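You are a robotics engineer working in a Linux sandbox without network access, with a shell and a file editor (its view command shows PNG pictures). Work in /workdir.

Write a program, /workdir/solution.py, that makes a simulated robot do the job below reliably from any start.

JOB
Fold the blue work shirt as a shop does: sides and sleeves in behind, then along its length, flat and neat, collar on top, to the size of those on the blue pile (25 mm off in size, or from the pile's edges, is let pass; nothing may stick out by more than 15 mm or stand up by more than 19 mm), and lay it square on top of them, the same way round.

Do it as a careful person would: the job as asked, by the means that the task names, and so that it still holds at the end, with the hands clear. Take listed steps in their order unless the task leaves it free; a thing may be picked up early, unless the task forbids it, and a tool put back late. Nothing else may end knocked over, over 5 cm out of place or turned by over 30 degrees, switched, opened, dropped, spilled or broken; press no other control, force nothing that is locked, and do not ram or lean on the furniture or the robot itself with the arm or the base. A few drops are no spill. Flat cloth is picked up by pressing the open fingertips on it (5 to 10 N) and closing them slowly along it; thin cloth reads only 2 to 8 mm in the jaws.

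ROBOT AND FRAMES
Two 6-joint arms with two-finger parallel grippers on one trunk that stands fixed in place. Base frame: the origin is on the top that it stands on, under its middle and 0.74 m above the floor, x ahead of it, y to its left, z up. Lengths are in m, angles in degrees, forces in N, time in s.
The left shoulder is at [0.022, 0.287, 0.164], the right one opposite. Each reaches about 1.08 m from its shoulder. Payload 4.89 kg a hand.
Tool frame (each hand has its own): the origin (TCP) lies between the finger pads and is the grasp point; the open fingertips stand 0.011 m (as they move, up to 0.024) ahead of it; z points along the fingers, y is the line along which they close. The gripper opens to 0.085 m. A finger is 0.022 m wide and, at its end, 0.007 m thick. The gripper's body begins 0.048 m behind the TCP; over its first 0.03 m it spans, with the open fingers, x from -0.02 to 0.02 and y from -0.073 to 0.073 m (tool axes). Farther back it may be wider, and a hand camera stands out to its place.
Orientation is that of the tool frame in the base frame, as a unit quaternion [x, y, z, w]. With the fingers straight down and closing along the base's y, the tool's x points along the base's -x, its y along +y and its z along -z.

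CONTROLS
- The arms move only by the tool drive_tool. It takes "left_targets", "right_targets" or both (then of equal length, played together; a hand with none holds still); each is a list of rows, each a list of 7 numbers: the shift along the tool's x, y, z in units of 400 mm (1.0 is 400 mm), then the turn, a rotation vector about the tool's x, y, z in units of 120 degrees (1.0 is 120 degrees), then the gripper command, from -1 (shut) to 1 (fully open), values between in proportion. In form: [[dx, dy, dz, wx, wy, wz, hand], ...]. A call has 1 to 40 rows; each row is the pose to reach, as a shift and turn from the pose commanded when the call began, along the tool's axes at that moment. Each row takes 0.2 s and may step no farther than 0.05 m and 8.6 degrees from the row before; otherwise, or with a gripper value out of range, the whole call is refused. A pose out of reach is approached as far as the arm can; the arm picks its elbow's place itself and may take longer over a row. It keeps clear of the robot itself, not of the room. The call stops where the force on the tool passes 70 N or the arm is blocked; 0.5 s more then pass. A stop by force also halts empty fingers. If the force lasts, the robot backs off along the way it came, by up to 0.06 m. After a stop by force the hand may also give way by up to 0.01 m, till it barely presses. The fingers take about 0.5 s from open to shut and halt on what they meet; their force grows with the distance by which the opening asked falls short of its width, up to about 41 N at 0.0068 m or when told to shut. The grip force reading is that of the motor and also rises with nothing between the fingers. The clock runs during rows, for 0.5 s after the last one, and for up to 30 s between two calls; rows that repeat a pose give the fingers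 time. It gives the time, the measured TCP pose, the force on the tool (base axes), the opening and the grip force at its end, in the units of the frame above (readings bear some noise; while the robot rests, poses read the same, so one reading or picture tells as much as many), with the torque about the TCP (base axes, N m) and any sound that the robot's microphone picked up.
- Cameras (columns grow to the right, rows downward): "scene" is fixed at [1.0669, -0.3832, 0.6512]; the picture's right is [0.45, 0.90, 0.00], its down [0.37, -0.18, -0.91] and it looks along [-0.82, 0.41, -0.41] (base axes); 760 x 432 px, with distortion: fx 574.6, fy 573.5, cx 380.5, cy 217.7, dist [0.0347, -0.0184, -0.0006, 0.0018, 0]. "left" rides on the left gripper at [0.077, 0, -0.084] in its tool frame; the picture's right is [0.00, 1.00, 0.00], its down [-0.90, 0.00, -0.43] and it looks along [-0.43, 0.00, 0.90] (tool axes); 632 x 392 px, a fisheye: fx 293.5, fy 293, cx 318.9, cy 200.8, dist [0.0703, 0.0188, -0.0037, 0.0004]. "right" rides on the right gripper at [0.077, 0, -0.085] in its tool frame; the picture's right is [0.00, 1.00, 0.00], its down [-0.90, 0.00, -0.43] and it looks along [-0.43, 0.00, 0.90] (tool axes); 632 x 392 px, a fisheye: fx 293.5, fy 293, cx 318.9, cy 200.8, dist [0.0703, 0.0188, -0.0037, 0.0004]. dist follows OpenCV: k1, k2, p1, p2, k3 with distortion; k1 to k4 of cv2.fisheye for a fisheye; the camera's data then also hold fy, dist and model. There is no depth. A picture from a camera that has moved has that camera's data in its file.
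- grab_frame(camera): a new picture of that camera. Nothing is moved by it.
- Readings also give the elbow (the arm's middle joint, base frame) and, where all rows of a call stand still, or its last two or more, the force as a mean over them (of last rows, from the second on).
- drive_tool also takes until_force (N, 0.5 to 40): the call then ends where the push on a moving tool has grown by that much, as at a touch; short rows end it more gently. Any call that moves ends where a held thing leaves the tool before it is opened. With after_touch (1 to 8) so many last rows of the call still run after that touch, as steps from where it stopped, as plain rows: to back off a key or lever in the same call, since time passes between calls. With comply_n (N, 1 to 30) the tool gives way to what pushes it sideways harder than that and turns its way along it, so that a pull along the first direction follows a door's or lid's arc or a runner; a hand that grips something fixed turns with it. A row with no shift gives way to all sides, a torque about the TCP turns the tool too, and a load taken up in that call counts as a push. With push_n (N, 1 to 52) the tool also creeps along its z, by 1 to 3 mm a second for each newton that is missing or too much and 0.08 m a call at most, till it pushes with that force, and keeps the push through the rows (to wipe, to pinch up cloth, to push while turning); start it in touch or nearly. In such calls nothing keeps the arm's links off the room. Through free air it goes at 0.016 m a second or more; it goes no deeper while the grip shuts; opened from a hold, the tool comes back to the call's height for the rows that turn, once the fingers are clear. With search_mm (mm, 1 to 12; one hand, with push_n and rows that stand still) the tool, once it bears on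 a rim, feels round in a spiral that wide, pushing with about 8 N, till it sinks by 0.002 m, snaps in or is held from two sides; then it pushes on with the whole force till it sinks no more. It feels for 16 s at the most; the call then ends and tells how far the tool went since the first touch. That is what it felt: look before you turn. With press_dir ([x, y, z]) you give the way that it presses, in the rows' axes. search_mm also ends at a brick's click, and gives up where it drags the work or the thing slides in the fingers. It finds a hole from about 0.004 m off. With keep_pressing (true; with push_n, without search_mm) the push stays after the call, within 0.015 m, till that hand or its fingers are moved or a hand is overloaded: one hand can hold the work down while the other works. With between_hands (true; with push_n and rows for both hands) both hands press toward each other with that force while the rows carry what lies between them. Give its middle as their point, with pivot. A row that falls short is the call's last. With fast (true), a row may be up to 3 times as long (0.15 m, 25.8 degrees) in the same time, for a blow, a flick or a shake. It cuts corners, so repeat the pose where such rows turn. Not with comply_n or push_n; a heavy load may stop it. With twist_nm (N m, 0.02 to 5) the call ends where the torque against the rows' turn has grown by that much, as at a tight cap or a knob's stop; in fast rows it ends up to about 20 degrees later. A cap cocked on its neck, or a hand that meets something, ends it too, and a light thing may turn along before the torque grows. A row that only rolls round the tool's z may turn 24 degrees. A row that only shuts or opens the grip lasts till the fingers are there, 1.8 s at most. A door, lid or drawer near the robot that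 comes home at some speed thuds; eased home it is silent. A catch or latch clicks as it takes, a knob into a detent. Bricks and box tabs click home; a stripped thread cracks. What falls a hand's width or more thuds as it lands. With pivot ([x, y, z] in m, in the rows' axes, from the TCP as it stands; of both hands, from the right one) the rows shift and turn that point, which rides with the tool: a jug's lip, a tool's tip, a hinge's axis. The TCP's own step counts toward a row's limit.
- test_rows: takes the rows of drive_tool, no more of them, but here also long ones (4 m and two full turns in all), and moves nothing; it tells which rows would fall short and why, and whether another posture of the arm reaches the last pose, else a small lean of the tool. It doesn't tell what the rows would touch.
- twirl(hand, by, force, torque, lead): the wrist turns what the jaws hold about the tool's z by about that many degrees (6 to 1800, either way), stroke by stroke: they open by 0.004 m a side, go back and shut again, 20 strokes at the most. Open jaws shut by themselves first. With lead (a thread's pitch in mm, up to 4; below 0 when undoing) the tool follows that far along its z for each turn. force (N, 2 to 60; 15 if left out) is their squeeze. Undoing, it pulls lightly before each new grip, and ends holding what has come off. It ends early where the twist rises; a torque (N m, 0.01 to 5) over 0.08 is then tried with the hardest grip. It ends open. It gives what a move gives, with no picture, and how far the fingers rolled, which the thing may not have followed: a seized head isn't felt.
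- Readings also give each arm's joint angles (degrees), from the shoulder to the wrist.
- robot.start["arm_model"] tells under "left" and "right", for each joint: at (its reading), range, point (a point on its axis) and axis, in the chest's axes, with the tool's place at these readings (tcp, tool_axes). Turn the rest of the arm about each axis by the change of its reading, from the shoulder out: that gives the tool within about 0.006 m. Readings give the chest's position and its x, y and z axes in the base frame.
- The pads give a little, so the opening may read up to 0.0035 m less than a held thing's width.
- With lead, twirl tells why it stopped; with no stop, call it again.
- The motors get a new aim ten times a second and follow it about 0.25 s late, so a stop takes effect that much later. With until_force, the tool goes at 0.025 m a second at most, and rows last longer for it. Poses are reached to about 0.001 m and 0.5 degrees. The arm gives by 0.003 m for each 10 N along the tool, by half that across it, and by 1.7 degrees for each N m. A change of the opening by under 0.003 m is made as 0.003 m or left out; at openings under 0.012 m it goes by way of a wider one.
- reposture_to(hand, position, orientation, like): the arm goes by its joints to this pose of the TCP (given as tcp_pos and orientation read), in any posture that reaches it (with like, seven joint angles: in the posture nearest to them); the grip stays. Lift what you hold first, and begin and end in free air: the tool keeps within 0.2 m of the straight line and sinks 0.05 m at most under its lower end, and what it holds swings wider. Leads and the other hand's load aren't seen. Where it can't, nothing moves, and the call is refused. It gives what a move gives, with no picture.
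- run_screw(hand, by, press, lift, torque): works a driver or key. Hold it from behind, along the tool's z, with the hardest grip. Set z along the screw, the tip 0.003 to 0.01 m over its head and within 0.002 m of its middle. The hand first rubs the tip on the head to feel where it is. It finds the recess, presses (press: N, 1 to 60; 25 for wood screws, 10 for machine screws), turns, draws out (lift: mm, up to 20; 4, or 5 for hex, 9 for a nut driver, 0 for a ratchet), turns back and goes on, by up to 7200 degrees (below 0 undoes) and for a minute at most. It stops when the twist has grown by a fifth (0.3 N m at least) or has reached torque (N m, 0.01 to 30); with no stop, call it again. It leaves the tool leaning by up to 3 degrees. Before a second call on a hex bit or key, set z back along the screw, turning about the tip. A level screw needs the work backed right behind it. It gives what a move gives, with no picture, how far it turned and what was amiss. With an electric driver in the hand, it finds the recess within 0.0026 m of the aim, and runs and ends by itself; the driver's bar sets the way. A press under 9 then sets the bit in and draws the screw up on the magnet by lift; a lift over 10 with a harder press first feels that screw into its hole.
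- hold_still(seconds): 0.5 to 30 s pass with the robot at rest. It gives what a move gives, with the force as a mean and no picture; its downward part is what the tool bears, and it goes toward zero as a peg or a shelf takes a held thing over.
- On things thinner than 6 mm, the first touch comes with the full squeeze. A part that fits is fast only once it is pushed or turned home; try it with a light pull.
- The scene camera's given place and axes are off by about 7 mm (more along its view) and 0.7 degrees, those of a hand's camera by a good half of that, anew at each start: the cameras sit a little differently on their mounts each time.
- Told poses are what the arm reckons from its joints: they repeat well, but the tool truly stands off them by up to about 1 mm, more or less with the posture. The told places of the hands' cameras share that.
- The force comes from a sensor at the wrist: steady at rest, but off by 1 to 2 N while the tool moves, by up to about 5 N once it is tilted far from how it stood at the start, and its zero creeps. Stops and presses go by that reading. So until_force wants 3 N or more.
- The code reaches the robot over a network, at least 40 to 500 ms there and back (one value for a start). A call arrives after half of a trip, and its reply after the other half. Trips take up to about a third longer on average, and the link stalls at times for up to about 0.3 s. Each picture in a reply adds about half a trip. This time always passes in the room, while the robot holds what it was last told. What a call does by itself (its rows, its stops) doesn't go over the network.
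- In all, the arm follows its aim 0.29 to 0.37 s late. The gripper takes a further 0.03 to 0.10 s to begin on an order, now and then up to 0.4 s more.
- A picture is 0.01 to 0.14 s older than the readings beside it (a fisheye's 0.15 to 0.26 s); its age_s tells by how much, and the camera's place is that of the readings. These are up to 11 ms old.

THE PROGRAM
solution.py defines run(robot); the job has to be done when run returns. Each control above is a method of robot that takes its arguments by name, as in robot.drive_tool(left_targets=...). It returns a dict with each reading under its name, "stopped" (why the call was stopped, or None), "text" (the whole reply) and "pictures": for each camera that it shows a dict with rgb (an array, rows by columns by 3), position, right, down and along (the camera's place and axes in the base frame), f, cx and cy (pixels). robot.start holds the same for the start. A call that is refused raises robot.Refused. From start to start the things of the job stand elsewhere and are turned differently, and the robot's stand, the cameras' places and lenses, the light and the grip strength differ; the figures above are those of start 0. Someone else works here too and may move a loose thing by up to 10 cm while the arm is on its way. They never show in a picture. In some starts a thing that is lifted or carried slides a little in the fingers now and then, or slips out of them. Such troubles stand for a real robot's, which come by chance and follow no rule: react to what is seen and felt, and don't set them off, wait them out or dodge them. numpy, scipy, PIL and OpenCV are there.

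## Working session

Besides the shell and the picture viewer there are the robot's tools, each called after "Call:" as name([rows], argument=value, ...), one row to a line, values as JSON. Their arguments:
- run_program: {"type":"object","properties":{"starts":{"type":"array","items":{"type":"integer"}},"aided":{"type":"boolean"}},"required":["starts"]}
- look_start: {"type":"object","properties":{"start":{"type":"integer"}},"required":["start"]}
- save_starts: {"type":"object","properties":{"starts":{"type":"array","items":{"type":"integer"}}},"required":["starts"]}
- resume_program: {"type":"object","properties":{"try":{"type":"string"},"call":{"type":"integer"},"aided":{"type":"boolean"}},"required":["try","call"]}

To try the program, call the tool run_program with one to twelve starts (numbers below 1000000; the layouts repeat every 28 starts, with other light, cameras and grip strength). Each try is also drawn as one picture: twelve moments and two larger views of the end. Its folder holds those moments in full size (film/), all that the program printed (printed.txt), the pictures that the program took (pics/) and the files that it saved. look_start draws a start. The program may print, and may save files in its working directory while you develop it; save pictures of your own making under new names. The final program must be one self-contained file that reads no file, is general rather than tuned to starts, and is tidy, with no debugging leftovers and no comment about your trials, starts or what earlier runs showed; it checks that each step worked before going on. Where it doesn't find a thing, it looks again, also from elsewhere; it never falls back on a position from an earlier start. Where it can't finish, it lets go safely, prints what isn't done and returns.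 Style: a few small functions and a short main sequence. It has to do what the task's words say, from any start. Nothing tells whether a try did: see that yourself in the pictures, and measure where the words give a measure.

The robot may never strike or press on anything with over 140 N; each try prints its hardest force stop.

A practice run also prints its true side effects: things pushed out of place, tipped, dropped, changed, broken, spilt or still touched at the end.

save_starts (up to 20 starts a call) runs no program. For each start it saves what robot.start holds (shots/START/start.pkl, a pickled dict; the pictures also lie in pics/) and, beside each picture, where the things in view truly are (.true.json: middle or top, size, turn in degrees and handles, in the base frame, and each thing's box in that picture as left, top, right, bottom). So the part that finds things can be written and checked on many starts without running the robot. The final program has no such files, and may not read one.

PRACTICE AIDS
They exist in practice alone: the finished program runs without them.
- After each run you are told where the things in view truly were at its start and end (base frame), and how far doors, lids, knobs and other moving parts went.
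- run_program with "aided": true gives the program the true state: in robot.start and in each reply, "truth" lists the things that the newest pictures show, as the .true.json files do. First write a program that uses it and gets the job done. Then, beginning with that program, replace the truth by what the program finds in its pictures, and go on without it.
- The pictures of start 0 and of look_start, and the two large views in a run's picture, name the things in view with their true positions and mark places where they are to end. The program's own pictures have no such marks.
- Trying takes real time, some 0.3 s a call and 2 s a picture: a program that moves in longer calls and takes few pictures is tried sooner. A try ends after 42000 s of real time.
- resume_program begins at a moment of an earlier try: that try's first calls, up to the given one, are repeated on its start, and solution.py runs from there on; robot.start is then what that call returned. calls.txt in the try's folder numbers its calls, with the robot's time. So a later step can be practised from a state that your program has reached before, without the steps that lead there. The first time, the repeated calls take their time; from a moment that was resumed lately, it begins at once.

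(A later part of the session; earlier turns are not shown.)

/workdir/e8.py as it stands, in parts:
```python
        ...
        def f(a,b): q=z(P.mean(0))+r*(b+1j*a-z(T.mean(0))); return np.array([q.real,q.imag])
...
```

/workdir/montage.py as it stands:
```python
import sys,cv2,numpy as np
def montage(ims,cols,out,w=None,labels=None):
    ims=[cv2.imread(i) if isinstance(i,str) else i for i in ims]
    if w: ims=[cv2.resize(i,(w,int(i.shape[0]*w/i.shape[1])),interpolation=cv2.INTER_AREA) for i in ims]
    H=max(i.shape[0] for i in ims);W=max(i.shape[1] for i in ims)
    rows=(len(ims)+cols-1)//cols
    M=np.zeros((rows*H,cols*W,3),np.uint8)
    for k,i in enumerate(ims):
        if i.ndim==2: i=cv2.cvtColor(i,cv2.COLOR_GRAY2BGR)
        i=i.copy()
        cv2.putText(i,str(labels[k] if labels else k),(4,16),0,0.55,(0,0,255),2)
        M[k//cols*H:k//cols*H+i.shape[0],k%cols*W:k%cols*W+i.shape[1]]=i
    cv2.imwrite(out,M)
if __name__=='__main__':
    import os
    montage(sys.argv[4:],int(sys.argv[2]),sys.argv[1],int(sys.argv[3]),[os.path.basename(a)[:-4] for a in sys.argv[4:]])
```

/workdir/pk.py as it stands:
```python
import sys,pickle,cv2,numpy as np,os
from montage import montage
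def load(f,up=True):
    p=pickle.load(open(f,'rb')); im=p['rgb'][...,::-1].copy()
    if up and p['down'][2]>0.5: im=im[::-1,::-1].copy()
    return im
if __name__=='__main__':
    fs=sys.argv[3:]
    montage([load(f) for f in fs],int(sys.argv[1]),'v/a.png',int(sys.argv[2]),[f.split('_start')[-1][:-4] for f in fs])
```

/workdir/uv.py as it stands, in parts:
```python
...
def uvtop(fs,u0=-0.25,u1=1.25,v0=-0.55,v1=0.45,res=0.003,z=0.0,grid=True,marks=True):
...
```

View /workdir/v/b.png

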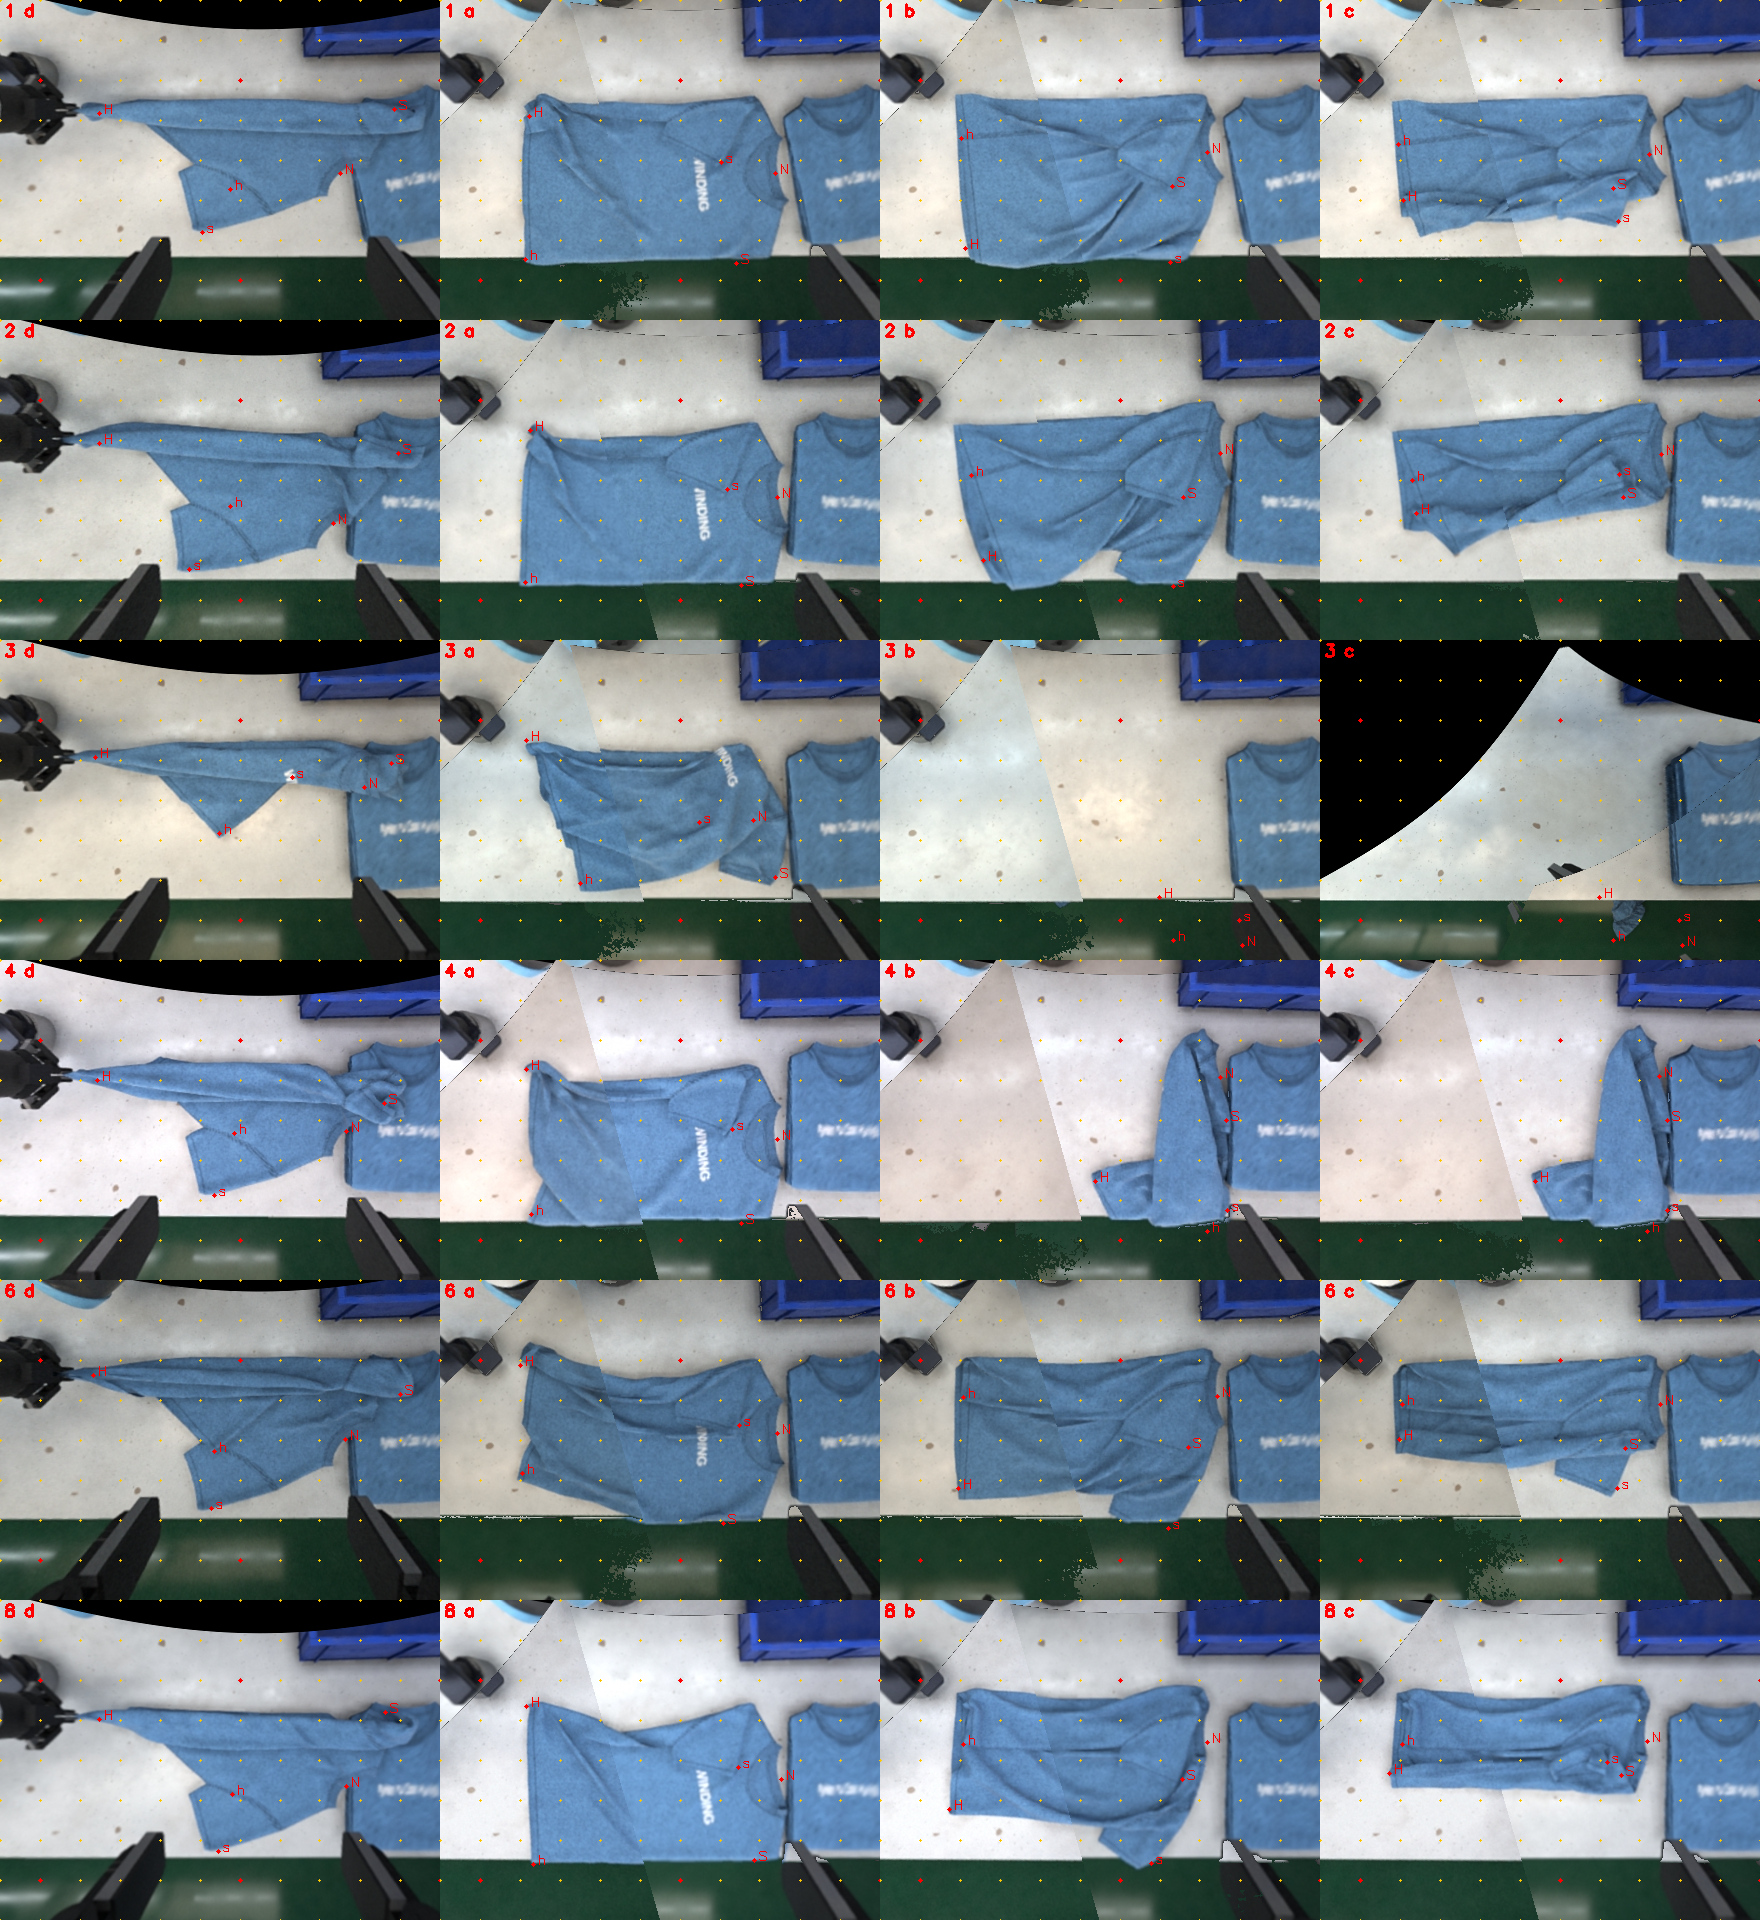

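View /workdir/v/a.png

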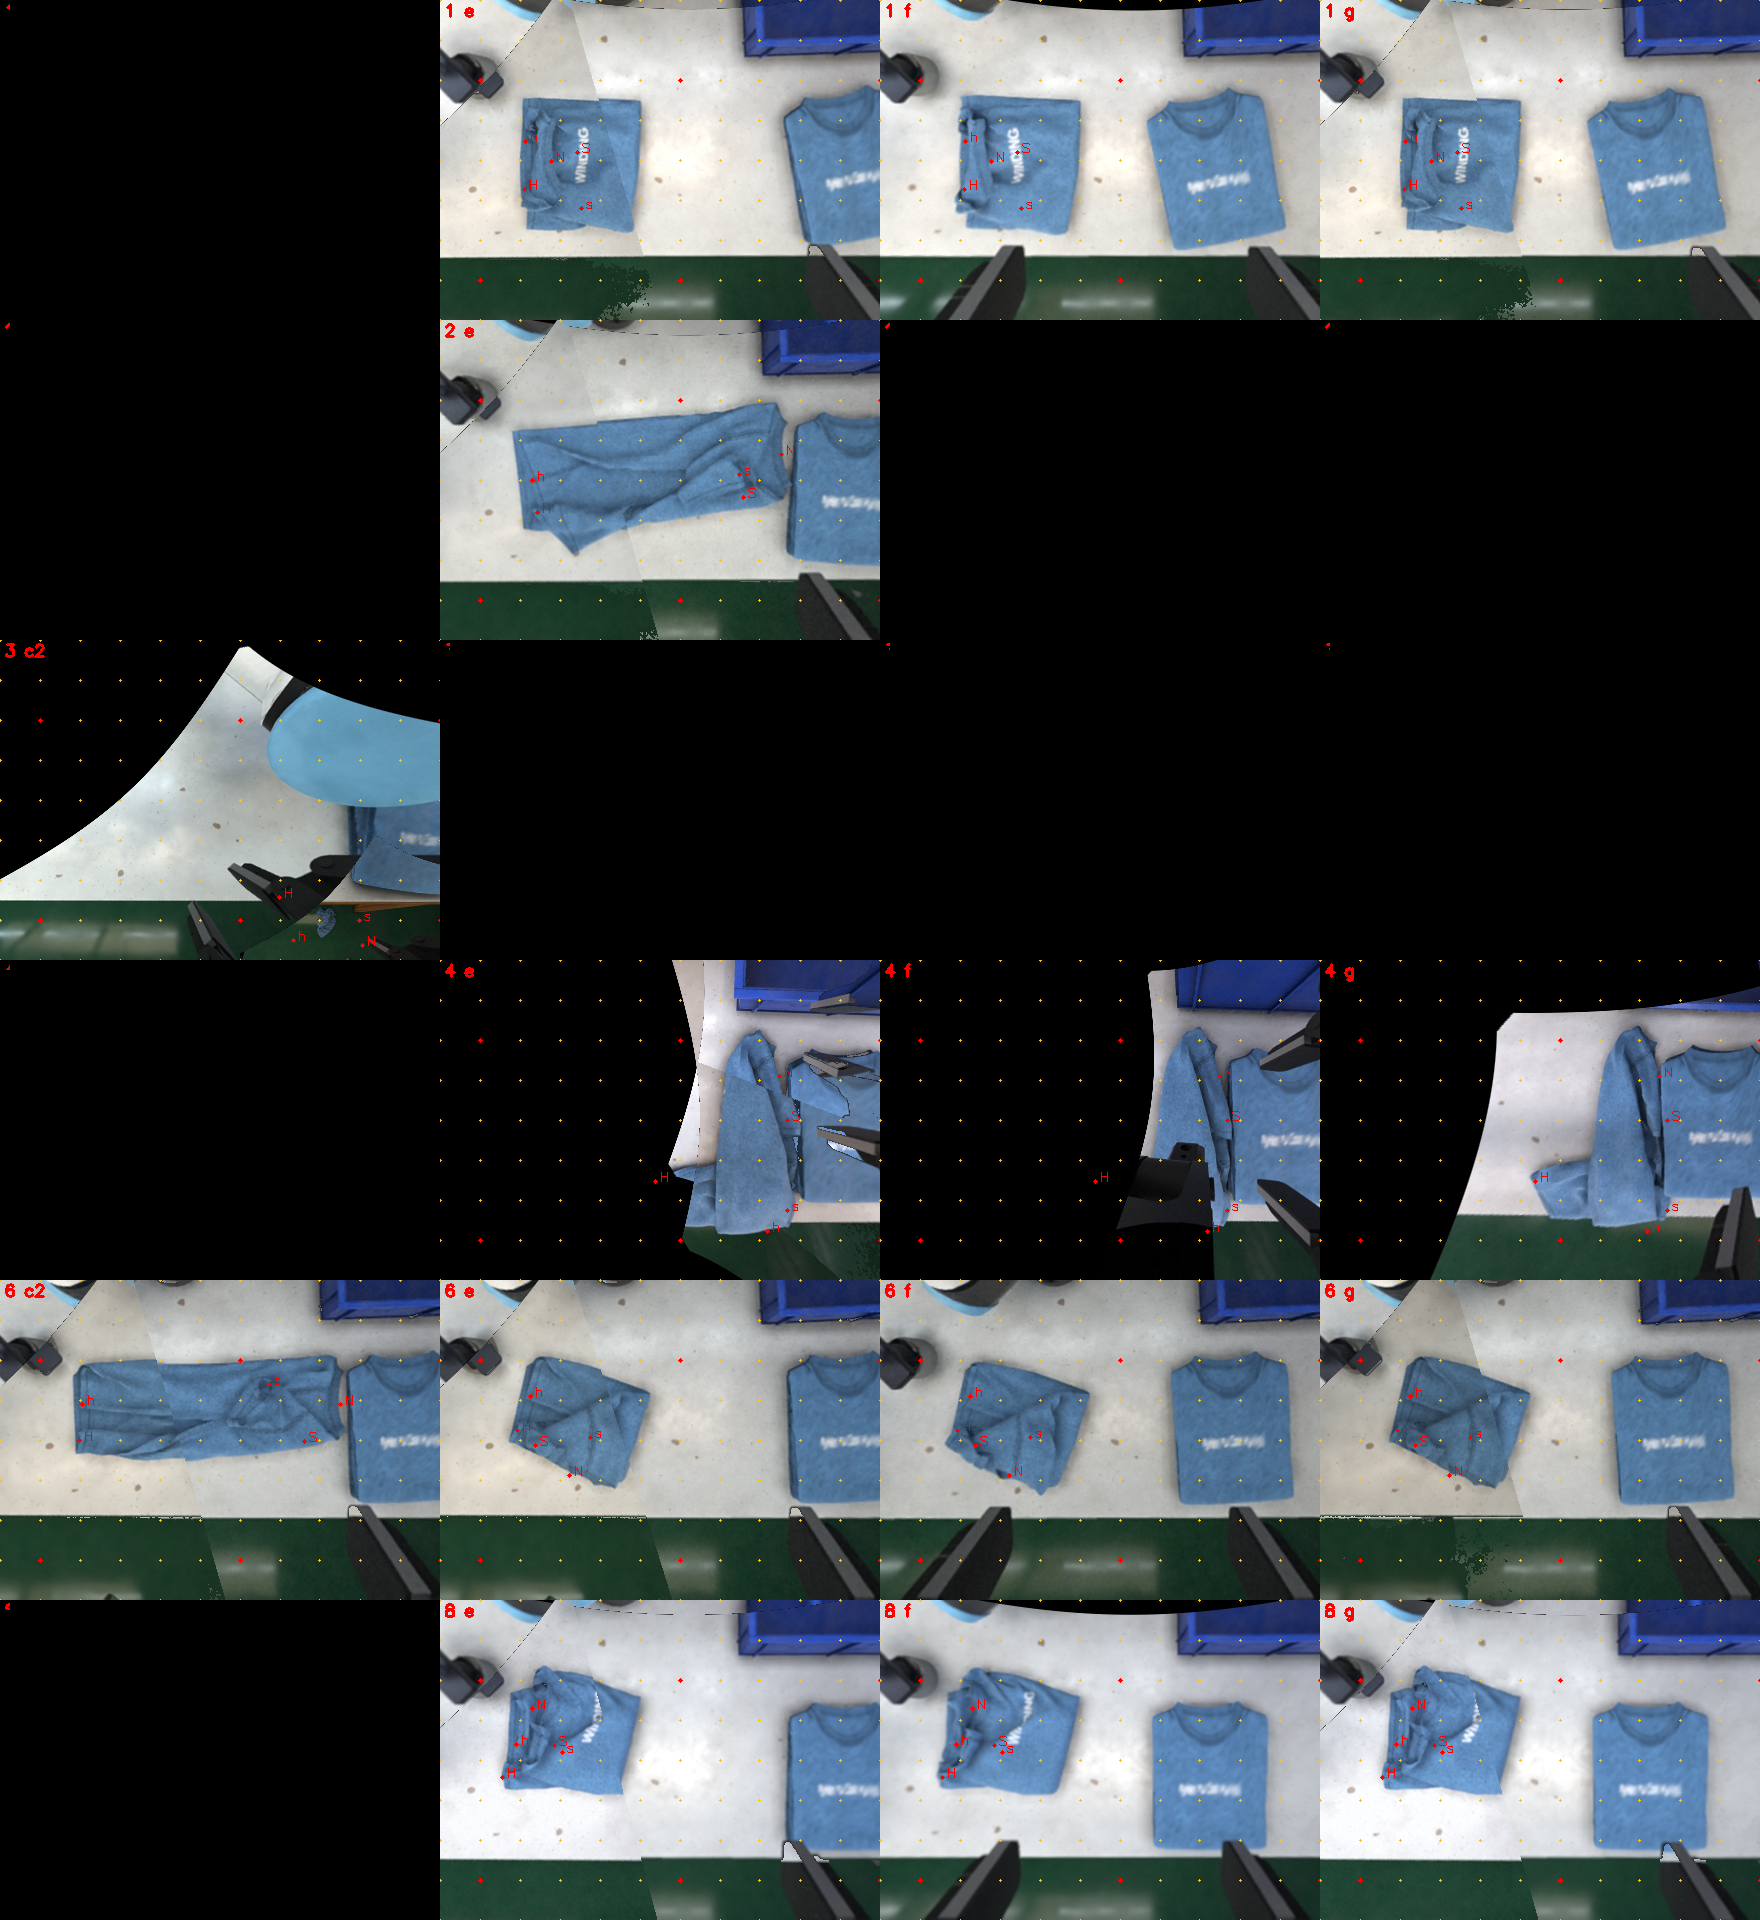

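```bash
cd /workdir && cat > zoom.py <<'EOF'
from uv import *
import glob
# zoom.py cols res u0 u1 v0 v1 patterns...
a=sys.argv; fs=a[7:]
montage([uvtop(glob.glob(f+'*.pkl'),*map(float,a[3:7]),float(a[2])) for f in fs],int(a[1]),'v/a.png',labels=[f.split('start')[-1] for f in fs])
EOF
python3 zoom.py 3 0.0013 0.02 0.84 -0.52 0.06 runs/013_start{1,2,8}/a_l runs/013_start{1,2,8}/b_l runs/013_start6/{a,b,c2}_l; for s in 1 2 3 4 6 8; do echo == $s; grep -E '^(pinched|hang|laid|g1|h. took|swapped|side|length|carried)' runs/013_start$s/log.txt | sed -E 's/wall [0-9]+ //; s/\[[^]]*\] w/w/g' | cut -c1-110; done
```

```text
== 1
g1 t 14.6 | l w0.0851 F[0.8, 1.1, 2.6] | r w0.0046 F[0.0, -0.4, 2.2] 
h0 took t 25.6 | l w0.0024 F[0.5, 2.3, 1.7] | r w0.0038 F[1.4, -1.3, 0.0] 
swapped t 32.8 | l w0.0024 F[-0.4, 3.8, 0.4] | r w0.0851 F[0.5, 0.0, 1.0] 
h1 took t 39.3 | l w0.0024 F[-0.2, 3.7, 0.6] | r w0.0018 F[0.8, -1.1, 0.7] 
pinched t 56.4 | l w0.0024 F[-0.4, 1.9, 7.5] | r w0.0018 F[-0.5, 0.3, 1.2] 
hang t 60.3 | l w0.0021 F[-1.4, 0.8, -1.5] | r w0.0018 F[0.1, -0.2, -0.8] 
laid t 65.4 | l w0.0021 F[0.5, -0.5, 1.9] | r w0.0018 F[0.2, 0.0, 0.9] 
pinched t 77.3 | l w0.0021 F[-0.1, -0.7, 6.4] | r w0.0021 F[-1.7, -1.1, 7.8] 
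hang t 80.9 | l w0.0021 F[-1.5, -0.1, -0.8] | r w0.0021 F[0.3, -0.4, -0.2] 
laid t 85.8 | l w0.0021 F[0.3, -1.0, 2.9] | r w0.0021 F[0.1, -1.5, 1.2] 
side {'right': (-0.195, 0.025), 'left': (-0.22499999999999992, 0.558)}
pinched t 97.6 | l w0.0024 F[-0.1, -0.7, 6.8] | r w0.0024 F[0.2, -0.8, 9.4] 
side t 101.0 | l w0.0024 F[1.1, -1.5, 3.0] | r w0.0024 F[0.7, -1.0, 3.0] 
pinched t 117.8 | l w0.0035 F[0.5, -0.4, 7.4] | r w0.0073 F[-0.1, 1.6, 7.7] 
length t 124.2 | l w0.0035 F[1.6, 0.1, 2.1] | r w0.0032 F[1.4, 2.5, 7.6] 
pinched t 148.5 | l w0.0 F[0.0, 0.2, 0.6] | r w0.0 F[0.3, -0.7, 1.3] 
carried t 153.5 | l w0.0 F[-0.5, 0.1, -0.3] | r w0.0 F[0.7, -0.9, 0.2] 
== 2
g1 t 13.6 | l w0.0853 F[1.9, -0.3, 2.0] | r w0.0061 F[0.3, -0.6, 1.3] 
h0 took t 24.7 | l w0.0319 F[1.2, -0.3, 1.8] | r w0.0055 F[9.0, -4.5, -1.8] 
swapped t 31.6 | l w0.0043 F[-1.4, -0.4, 0.1] | r w0.0853 F[3.8, -4.5, 1.7] 
h1 took t 37.7 | l w0.0043 F[-0.6, -0.5, 0.1] | r w0.002 F[4.3, -4.7, 0.4] 
pinched t 59.7 | l w0.0049 F[-0.2, 1.8, 6.8] | r w0.002 F[0.7, -0.7, -0.2] 
hang t 63.8 | l w0.0043 F[-2.0, -0.9, -1.8] | r w0.002 F[0.8, 0.0, -0.7] 
laid t 69.0 | l w0.0043 F[0.0, -0.4, 0.8] | r w0.002 F[0.9, -0.6, 0.2] 
pinched t 85.4 | l w0.0049 F[-1.1, 1.4, 8.1] | r w0.0023 F[0.4, 0.6, 6.9] 
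hang t 89.0 | l w0.0043 F[-2.0, 0.0, -1.1] | r w0.0023 F[-0.1, 0.8, -1.3] 
laid t 94.0 | l w0.0043 F[-0.1, -0.3, 0.5] | r w0.0023 F[0.7, -0.6, 0.0] 
side {'right': (-0.195, 0.025), 'left': (-0.27999999999999997, 0.5206)}
pinched t 110.5 | l w0.0035 F[-0.6, 1.3, 6.9] | r w0.0023 F[0.2, 0.3, 8.9] 
side t 115.1 | l w0.0035 F[-0.7, -0.4, 0.5] | r w0.0023 F[1.9, 1.0, -1.4] 
pinched t 126.9 | l w0.0 F[0.0, 0.4, 0.1] | r w0.0 F[0.6, -1.2, -0.3] 
length t 133.1 | l w0.0 F[0.2, 0.7, 0.8] | r w0.0 F[0.6, 0.2, 0.2] 
== 3
g1 t 14.7 | l w0.085 F[-0.5, 1.4, -1.8] | r w0.0047 F[0.6, -0.6, 1.7] 
h0 took t 27.2 | l w0.0027 F[0.7, 1.2, -0.5] | r w0.0043 F[0.4, -0.9, 0.9] 
swapped t 33.9 | l w0.0027 F[3.8, 0.0, 1.5] | r w0.085 F[-0.1, -2.5, 0.6] 
h1 took t 39.3 | l w0.0027 F[3.2, 0.1, 1.1] | r w0.0035 F[0.1, -2.5, 1.3] 
pinched t 60.3 | l w0.0039 F[-0.5, -0.4, 7.1] | r w0.0035 F[0.3, -0.5, 0.2] 
hang t 64.9 | l w0.0023 F[1.5, -1.7, 0.8] | r w0.0035 F[0.2, 0.1, -1.0] 
laid t 69.8 | l w0.0023 F[0.8, -0.8, 1.6] | r w0.0035 F[0.7, -1.0, 0.2] 
pinched t 85.4 | l w0.0039 F[0.2, -0.5, 7.3] | r w0.0 F[-1.2, -0.7, 6.6] 
hang t 89.0 | l w0.0027 F[1.3, -0.9, 1.4] | r w0.0 F[-0.6, -0.5, -0.6] 
laid t 93.8 | l w0.0035 F[2.4, -2.4, 2.0] | r w0.0 F[0.3, 0.5, 0.8] 
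side {'right': (-0.195, 0.025), 'left': (-0.19, 0.58)}
pinched t 104.2 | l w0.0 F[0.8, -0.7, 0.0] | r w0.0 F[-0.3, -0.6, 0.0] 
side t 105.2 | l w0.0 F[0.7, 0.4, 0.0] | r w0.0 F[-0.3, -0.5, 0.3] 
pinched t 113.5 | l w0.0331 F[0.0, -1.2, 3.0] | r w0.0351 F[-0.1, -0.3, -0.6] stopped in row 3 (left hand): th
pinched t 120.6 | l w0.0 F[0.4, 0.3, 1.0] | r w0.0 F[0.1, -0.7, 0.0] 
== 4
g1 t 14.2 | l w0.0852 F[1.4, -1.5, 3.8] | r w0.0057 F[0.2, -0.1, 0.6] 
h0 took t 24.7 | l w0.0336 F[1.5, -0.6, 4.3] | r w0.0057 F[1.5, 0.6, -3.7] 
swapped t 31.7 | l w0.0039 F[-0.1, 0.9, 4.4] | r w0.0852 F[0.6, -0.1, -1.8] 
h1 took t 37.9 | l w0.0039 F[-0.4, 0.9, 4.4] | r w0.0027 F[0.7, -0.1, -1.4] 
pinched t 54.8 | l w0.0021 F[-0.5, 0.9, 8.9] | r w0.0027 F[0.1, 0.2, -0.4] 
hang t 58.8 | l w0.0021 F[-0.3, 0.5, 0.7] | r w0.0027 F[0.1, 0.6, -1.1] 
laid t 63.8 | l w0.0021 F[0.5, -1.2, 1.8] | r w0.0027 F[0.3, -0.2, 0.2] 
pinched t 75.5 | l w0.0027 F[0.2, 0.6, 6.2] | r w0.0 F[2.0, -0.4, 6.4] 
hang t 79.1 | l w0.0027 F[-0.3, 0.7, 0.1] | r w0.0 F[0.0, 0.0, -0.5] 
laid t 83.9 | l w0.0027 F[1.0, -1.8, 1.1] | r w0.0 F[0.5, -0.4, 0.0] 
side {'right': (-0.195, 0.025), 'left': (-0.33, 0.4865999999999999)}
pinched t 95.2 | l w0.0 F[-1.2, 0.2, 7.1] | r w0.0 F[-0.1, -0.2, 0.1] 
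side t 100.4 | l w0.0 F[0.0, 0.0, 0.4] | r w0.0 F[0.3, 0.0, 0.1] 
pinched t 111.6 | l w0.0 F[-0.3, 0.1, -0.1] | r w0.0 F[0.3, 0.0, 0.0] 
length t 112.5 | l w0.0 F[-0.3, 0.1, 0.0] | r w0.0 F[0.1, -0.2, 0.0] 
pinched t 121.8 | l w0.0 F[-0.6, 0.2, 0.1] | r w0.0 F[0.6, 0.0, 0.3] 
carried t 122.8 | l w0.0 F[-0.3, 0.0, -0.2] | r w0.0 F[0.4, -0.1, 0.0] 
== 6
g1 t 14.3 | l w0.0852 F[1.1, -0.7, -2.9] | r w0.006 F[0.6, 0.1, 0.8] 
h0 took t 26.9 | l w0.0024 F[0.9, -0.8, -3.2] | r w0.0055 F[0.4, 0.2, -2.1] 
swapped t 34.1 | l w0.0024 F[2.0, -1.6, -9.5] | r w0.0852 F[-0.6, 1.5, -0.3] 
h1 took t 41.6 | l w0.0024 F[2.1, -1.5, -9.3] | r w0.0024 F[0.1, 0.5, -0.3] 
pinched t 64.1 | l w0.0043 F[-0.1, 0.3, 7.3] | r w0.0024 F[-0.3, -0.4, -0.4] 
hang t 68.2 | l w0.0041 F[-0.9, -1.1, -2.4] | r w0.0024 F[0.3, 0.3, -0.9] 
laid t 73.8 | l w0.0043 F[-0.1, -1.1, 0.9] | r w0.0024 F[-0.2, 0.3, 0.4] 
pinched t 91.1 | l w0.0043 F[-1.6, 0.1, 7.1] | r w0.0041 F[0.1, 0.7, 7.3] 
hang t 95.2 | l w0.0041 F[-0.6, -1.2, -2.7] | r w0.0036 F[0.5, 0.6, -0.4] 
laid t 100.6 | l w0.0043 F[0.6, -1.0, 0.5] | r w0.0036 F[0.8, -0.2, 1.2] 
side {'right': (-0.195, 0.025), 'left': (-0.19, 0.58)}
pinched t 117.9 | l w0.0043 F[0.4, -0.2, 6.1] | r w0.0048 F[0.1, -0.2, 4.6] 
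side t 120.7 | l w0.0041 F[-0.5, -1.8, 2.9] | r w0.0048 F[0.9, -0.8, 1.7] 
pinched t 138.0 | l w0.0029 F[-2.6, 0.4, 8.0] | r w0.0852 F[0.0, 0.8, -0.6] 
pinched t 156.3 | l w0.0 F[0.5, -1.7, 6.5] | r w0.0029 F[-1.0, -1.0, 4.9] 
length t 162.8 | l w0.0 F[0.0, -0.1, 0.9] | r w0.0029 F[2.6, 3.0, 7.7] 
pinched t 187.7 | l w0.0 F[-0.3, -0.6, 0.0] | r w0.0 F[0.4, 0.2, 0.1] 
carried t 193.9 | l w0.0 F[-0.3, -0.7, 0.2] | r w0.0 F[0.4, 0.6, -0.3] 
== 8
g1 t 14.0 | l w0.0852 F[-0.2, -1.1, 0.3] | r w0.0052 F[-0.4, 0.8, 0.6] 
h0 took t 25.6 | l w0.0023 F[-0.1, -1.2, -0.2] | r w0.0052 F[-0.1, 2.6, -2.2] 
swapped t 32.3 | l w0.0023 F[3.3, -2.6, -2.2] | r w0.0852 F[-0.2, 1.3, 0.7] 
h1 took t 38.2 | l w0.0023 F[3.5, -2.0, -2.6] | r w0.0016 F[0.2, 1.6, 0.7] 
pinched t 59.9 | l w0.0032 F[0.5, -1.8, 6.5] | r w0.0016 F[0.3, 0.2, -0.9] 
hang t 63.9 | l w0.002 F[0.7, -0.1, -1.1] | r w0.0016 F[0.6, 0.4, -1.0] 
laid t 69.0 | l w0.002 F[0.6, -1.8, 2.1] | r w0.0016 F[0.8, 0.1, 0.0] 
pinched t 80.8 | l w0.002 F[-0.5, -0.5, 7.2] | r w0.0016 F[0.8, -0.5, 8.4] 
hang t 84.4 | l w0.002 F[-0.1, -1.0, -0.7] | r w0.0016 F[0.5, 0.9, -1.0] 
laid t 89.2 | l w0.002 F[0.3, -1.7, 1.1] | r w0.0016 F[1.1, 0.1, 0.1] 
side {'right': (-0.195, 0.025), 'left': (-0.26999999999999996, 0.5274)}
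pinched t 100.7 | l w0.002 F[-1.0, -0.5, 7.0] | r w0.0016 F[-0.1, -0.1, 5.8] 
side t 105.3 | l w0.002 F[0.3, -0.5, 0.7] | r w0.0016 F[1.2, 0.8, -0.8] 
pinched t 121.9 | l w0.0036 F[0.4, -1.1, 6.4] | r w0.004 F[-0.4, 0.8, 7.4] 
length t 128.3 | l w0.0032 F[-0.4, -0.5, 0.6] | r w0.0036 F[2.0, 2.1, 4.7] 
pinched t 151.1 | l w0.0 F[-1.0, -0.5, 0.5] | r w0.0 F[0.0, -0.2, -0.3] 
carried t 156.5 | l w0.0 F[-0.7, -0.3, -0.2] | r w0.0 F[-0.7, 1.0, -0.1] 
```

View /workdir/v/a.png

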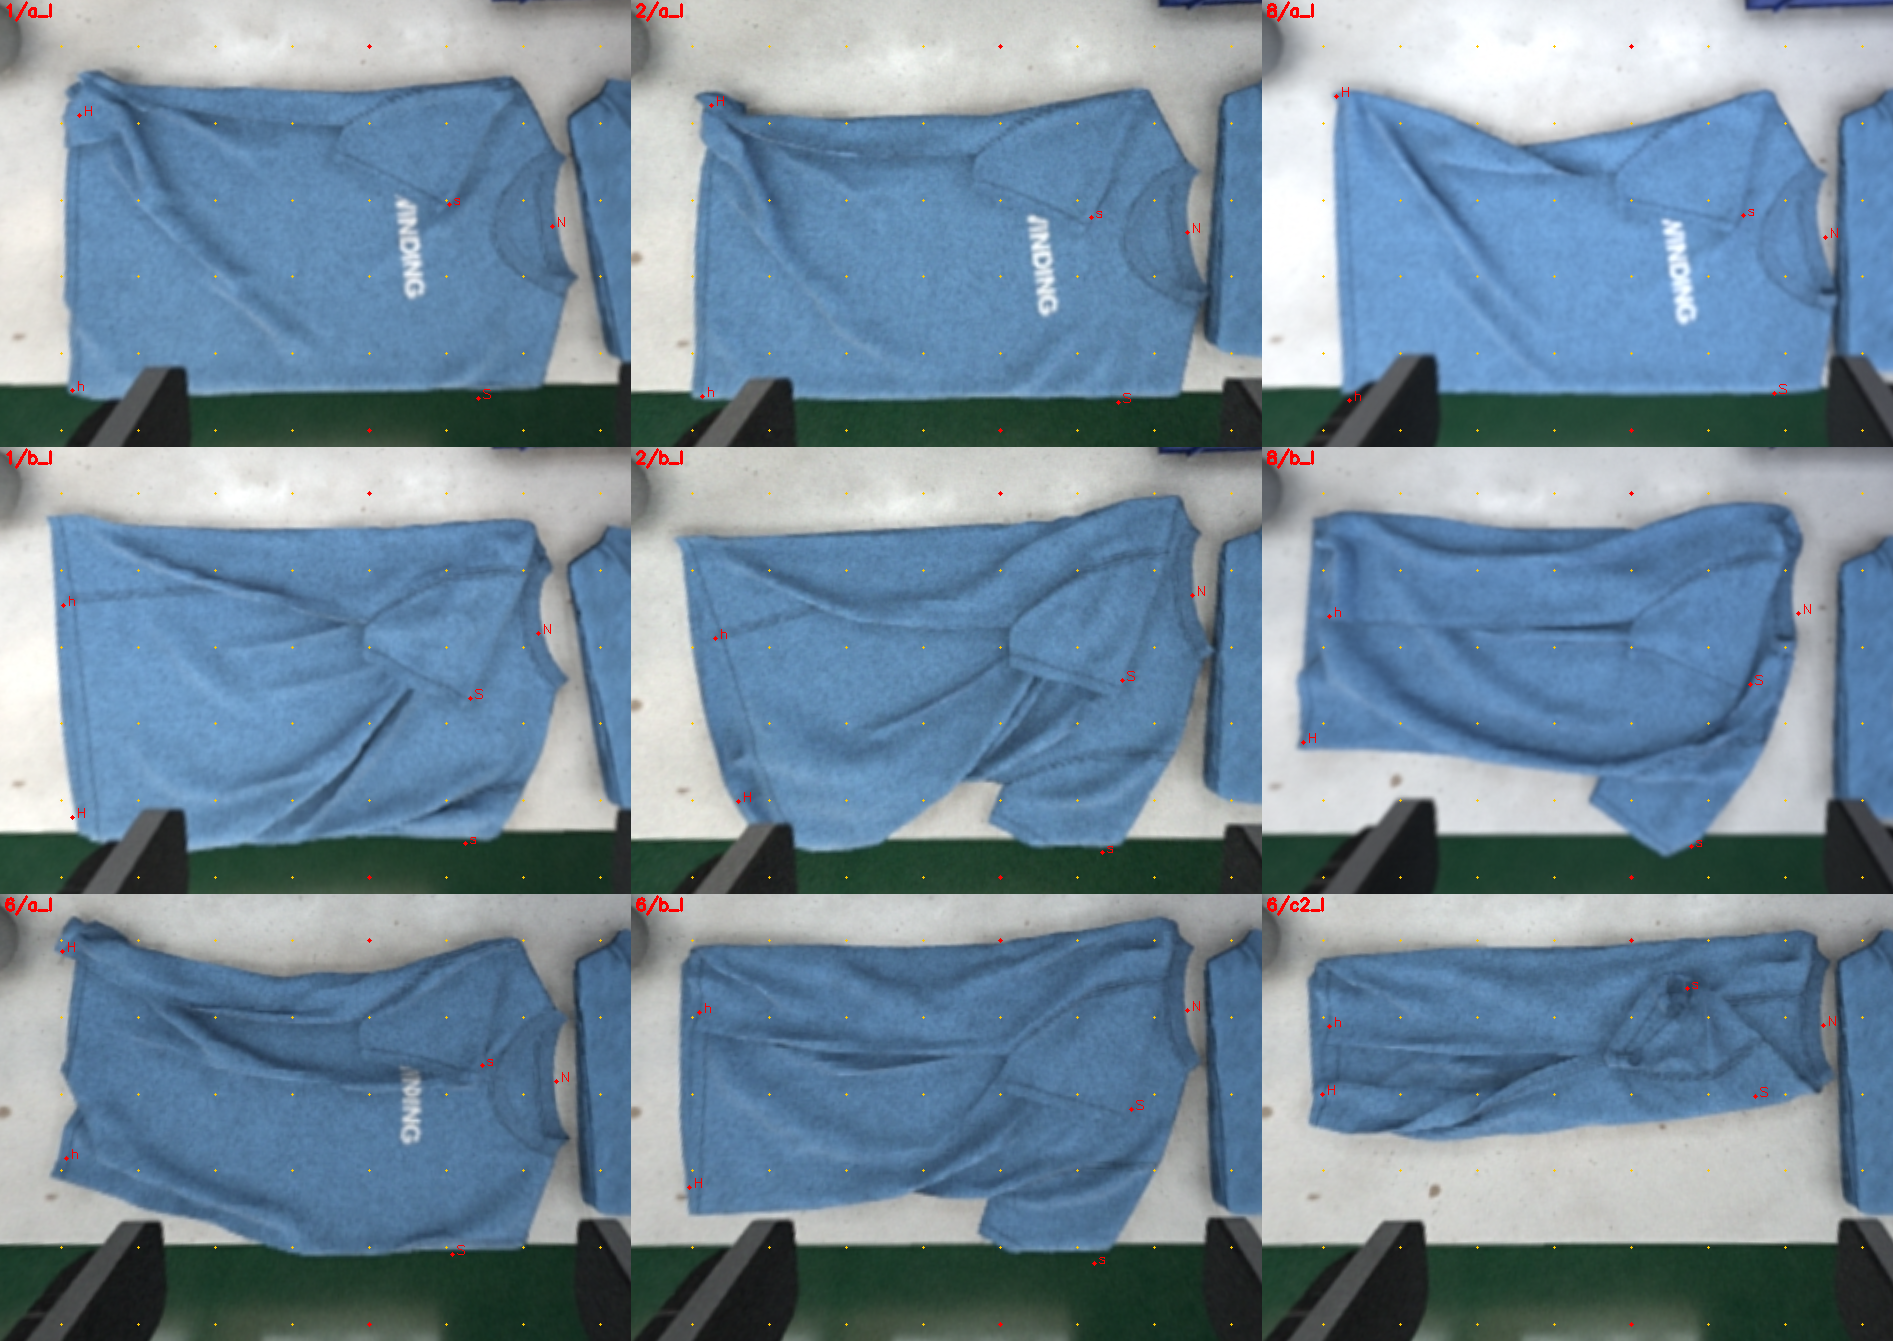

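```bash
cd /workdir && for s in 1 2 6 8; do echo == $s; grep -E '^   uw|fit scale|^pile' runs/013_start$s/log.txt | uniq | cut -c1-330; done; python3 - <<'EOF'
import pickle
for s in (1,8):
  print(pickle.load(open(f'/workdir/runs/013_start{s}/e_left.pkl','rb'))['truth'][0])
EOF
python3 pk.py 3 630 runs/013_start1/{e_right,g_scene,f_left}.pkl runs/013_start8/{e_right,g_scene,c_left}.pkl
```

```text
== 1
   uw [[0.148, 0.35, 0.042], [0.477, 0.161, 0.001], [0.887, 0.36, 0.064], [0.407, 0.053, 0.009], [0.752, 0.202, 0.002]] 0.108
   fit scale 0.958
   uw [[0.123, 0.344, 0.008], [0.114, -0.013, 0.002], [0.642, -0.023, -0.152], [0.604, 0.229, 0.011], [0.738, 0.2, 0.002]] 0.043
   fit scale 0.995
   uw [[0.115, 0.014, 0.002], [0.103, 0.289, 0.004], [0.632, 0.168, 0.007], [0.626, -0.021, -0.069], [0.72, 0.253, 0.002]] 0.03
   fit scale 0.982
   uw [[0.11, 0.133, 0.015], [0.097, 0.273, 0.004], [0.635, 0.163, 0.005], [0.647, 0.082, 0.007], [0.723, 0.249, 0.002]] 0.052
   uw [[0.112, 0.161, 0.01], [0.115, 0.281, 0.005], [0.243, 0.253, 0.005], [0.253, 0.113, 0.038], [0.179, 0.232, 0.025]] 0.066
pile []
   uw [[0.112, 0.161, 0.01], [0.115, 0.281, 0.005], [0.243, 0.253, 0.005], [0.253, 0.113, 0.038], [0.179, 0.232, 0.025]] 0.066
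== 2
   uw [[0.149, 0.342, 0.065], [0.477, 0.184, 0.002], [0.896, 0.316, 0.064], [0.374, 0.025, 0.008], [0.733, 0.14, 0.002]] 0.117
   fit scale 0.961
   uw [[0.125, 0.373, 0.002], [0.113, -0.005, -0.015], [0.653, -0.014, -0.159], [0.619, 0.227, 0.01], [0.743, 0.207, 0.002]] 0.055
   fit scale 1.003
   uw [[0.16, 0.05, 0.002], [0.129, 0.261, 0.004], [0.659, 0.207, 0.006], [0.633, -0.017, -0.028], [0.75, 0.316, 0.002]] 0.031
   fit scale 0.977
   uw [[0.142, 0.166, 0.011], [0.131, 0.25, 0.004], [0.66, 0.207, 0.006], [0.65, 0.263, 0.018], [0.754, 0.313, 0.002]] 0.06
   uw [[0.143, 0.17, 0.012], [0.131, 0.25, 0.004], [0.66, 0.207, 0.006], [0.65, 0.263, 0.018], [0.754, 0.313, 0.002]] 0.06
== 6
   uw [[0.134, 0.351, 0.099], [0.436, 0.16, 0.006], [0.902, 0.303, 0.05], [0.43, 0.018, 0.002], [0.764, 0.191, 0.011]] 0.127
   fit scale 0.959
   uw [[0.102, 0.376, 0.002], [0.106, 0.106, 0.002], [0.609, -0.018, -0.137], [0.648, 0.227, 0.015], [0.743, 0.207, 0.002]] 0.036
   fit scale 0.973
   uw [[0.096, 0.069, 0.002], [0.11, 0.296, 0.006], [0.671, 0.17, 0.006], [0.622, -0.03, -0.031], [0.744, 0.298, 0.002]] 0.032
   fit scale 1.037
   uw [[0.098, 0.191, 0.012], [0.107, 0.278, 0.006], [0.665, 0.169, 0.015], [0.645, 0.068, 0.003], [0.75, 0.279, 0.002]] 0.04
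   uw [[0.099, 0.189, 0.012], [0.107, 0.278, 0.006], [0.661, 0.187, 0.019], [0.573, 0.328, 0.019], [0.75, 0.279, 0.002]] 0.057
   uw [[0.094, 0.214, 0.01], [0.125, 0.299, 0.007], [0.138, 0.176, 0.019], [0.276, 0.196, 0.021], [0.223, 0.102, 0.03]] 0.06
pile []
   uw [[0.094, 0.214, 0.01], [0.125, 0.299, 0.007], [0.138, 0.176, 0.019], [0.276, 0.196, 0.021], [0.223, 0.102, 0.03]] 0.06
== 8
   uw [[0.148, 0.347, 0.065], [0.482, 0.159, 0.002], [0.863, 0.363, 0.052], [0.446, 0.016, 0.003], [0.767, 0.18, 0.027]] 0.11
   fit scale 0.92
   uw [[0.117, 0.38, 0.008], [0.134, -0.015, -0.08], [0.687, -0.007, -0.175], [0.646, 0.225, 0.012], [0.753, 0.197, 0.002]] 0.032
   fit scale 0.988
   uw [[0.074, 0.121, 0.002], [0.108, 0.284, 0.024], [0.655, 0.197, 0.006], [0.578, -0.015, -0.001], [0.718, 0.289, 0.002]] 0.037
   fit scale 1.004
   uw [[0.074, 0.21, 0.024], [0.107, 0.283, 0.015], [0.653, 0.207, 0.007], [0.619, 0.239, 0.036], [0.72, 0.292, 0.002]] 0.046
   uw [[0.055, 0.202, 0.014], [0.091, 0.284, 0.015], [0.185, 0.282, 0.01], [0.205, 0.264, 0.005], [0.131, 0.374, 0.019]] 0.055
pile []
   uw [[0.055, 0.202, 0.014], [0.091, 0.284, 0.015], [0.185, 0.282, 0.01], [0.205, 0.264, 0.005], [0.131, 0.374, 0.019]] 0.055
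{'name': 'blue work shirt', 'centre': [0.336, 0.009, 0.017], 'corners': [[0.111, 0.041, 0.01], [0.348, -0.186, 0.002], [0.528, -0.004, 0.028], [0.326, 0.238, 0.003]], 'top_z': 0.066, 'own_corners': [[0.273, -0.115, 0.01], [0.19, -0.028, 0.005], [0.301, 0.043, 0.005], [0.407, -0.049, 0.038]], 'lies_open': 0.28, 'neck': [0.27, -0.017, 0.025]}
{'name': 'blue work shirt', 'centre': [0.271, 0.065, 0.017], 'corners': [[0.086, 0.118, 0.013], [0.233, -0.146, 0.012], [0.445, 0.043, 0.017], [0.319, 0.257, 0.015]], 'top_z': 0.055, 'own_corners': [[0.211, -0.133, 0.014], [0.178, -0.05, 0.015], [0.246, 0.016, 0.01], [0.273, 0.017, 0.005]], 'lies_open': 0.25, 'neck': [0.143, 0.042, 0.019]}
```

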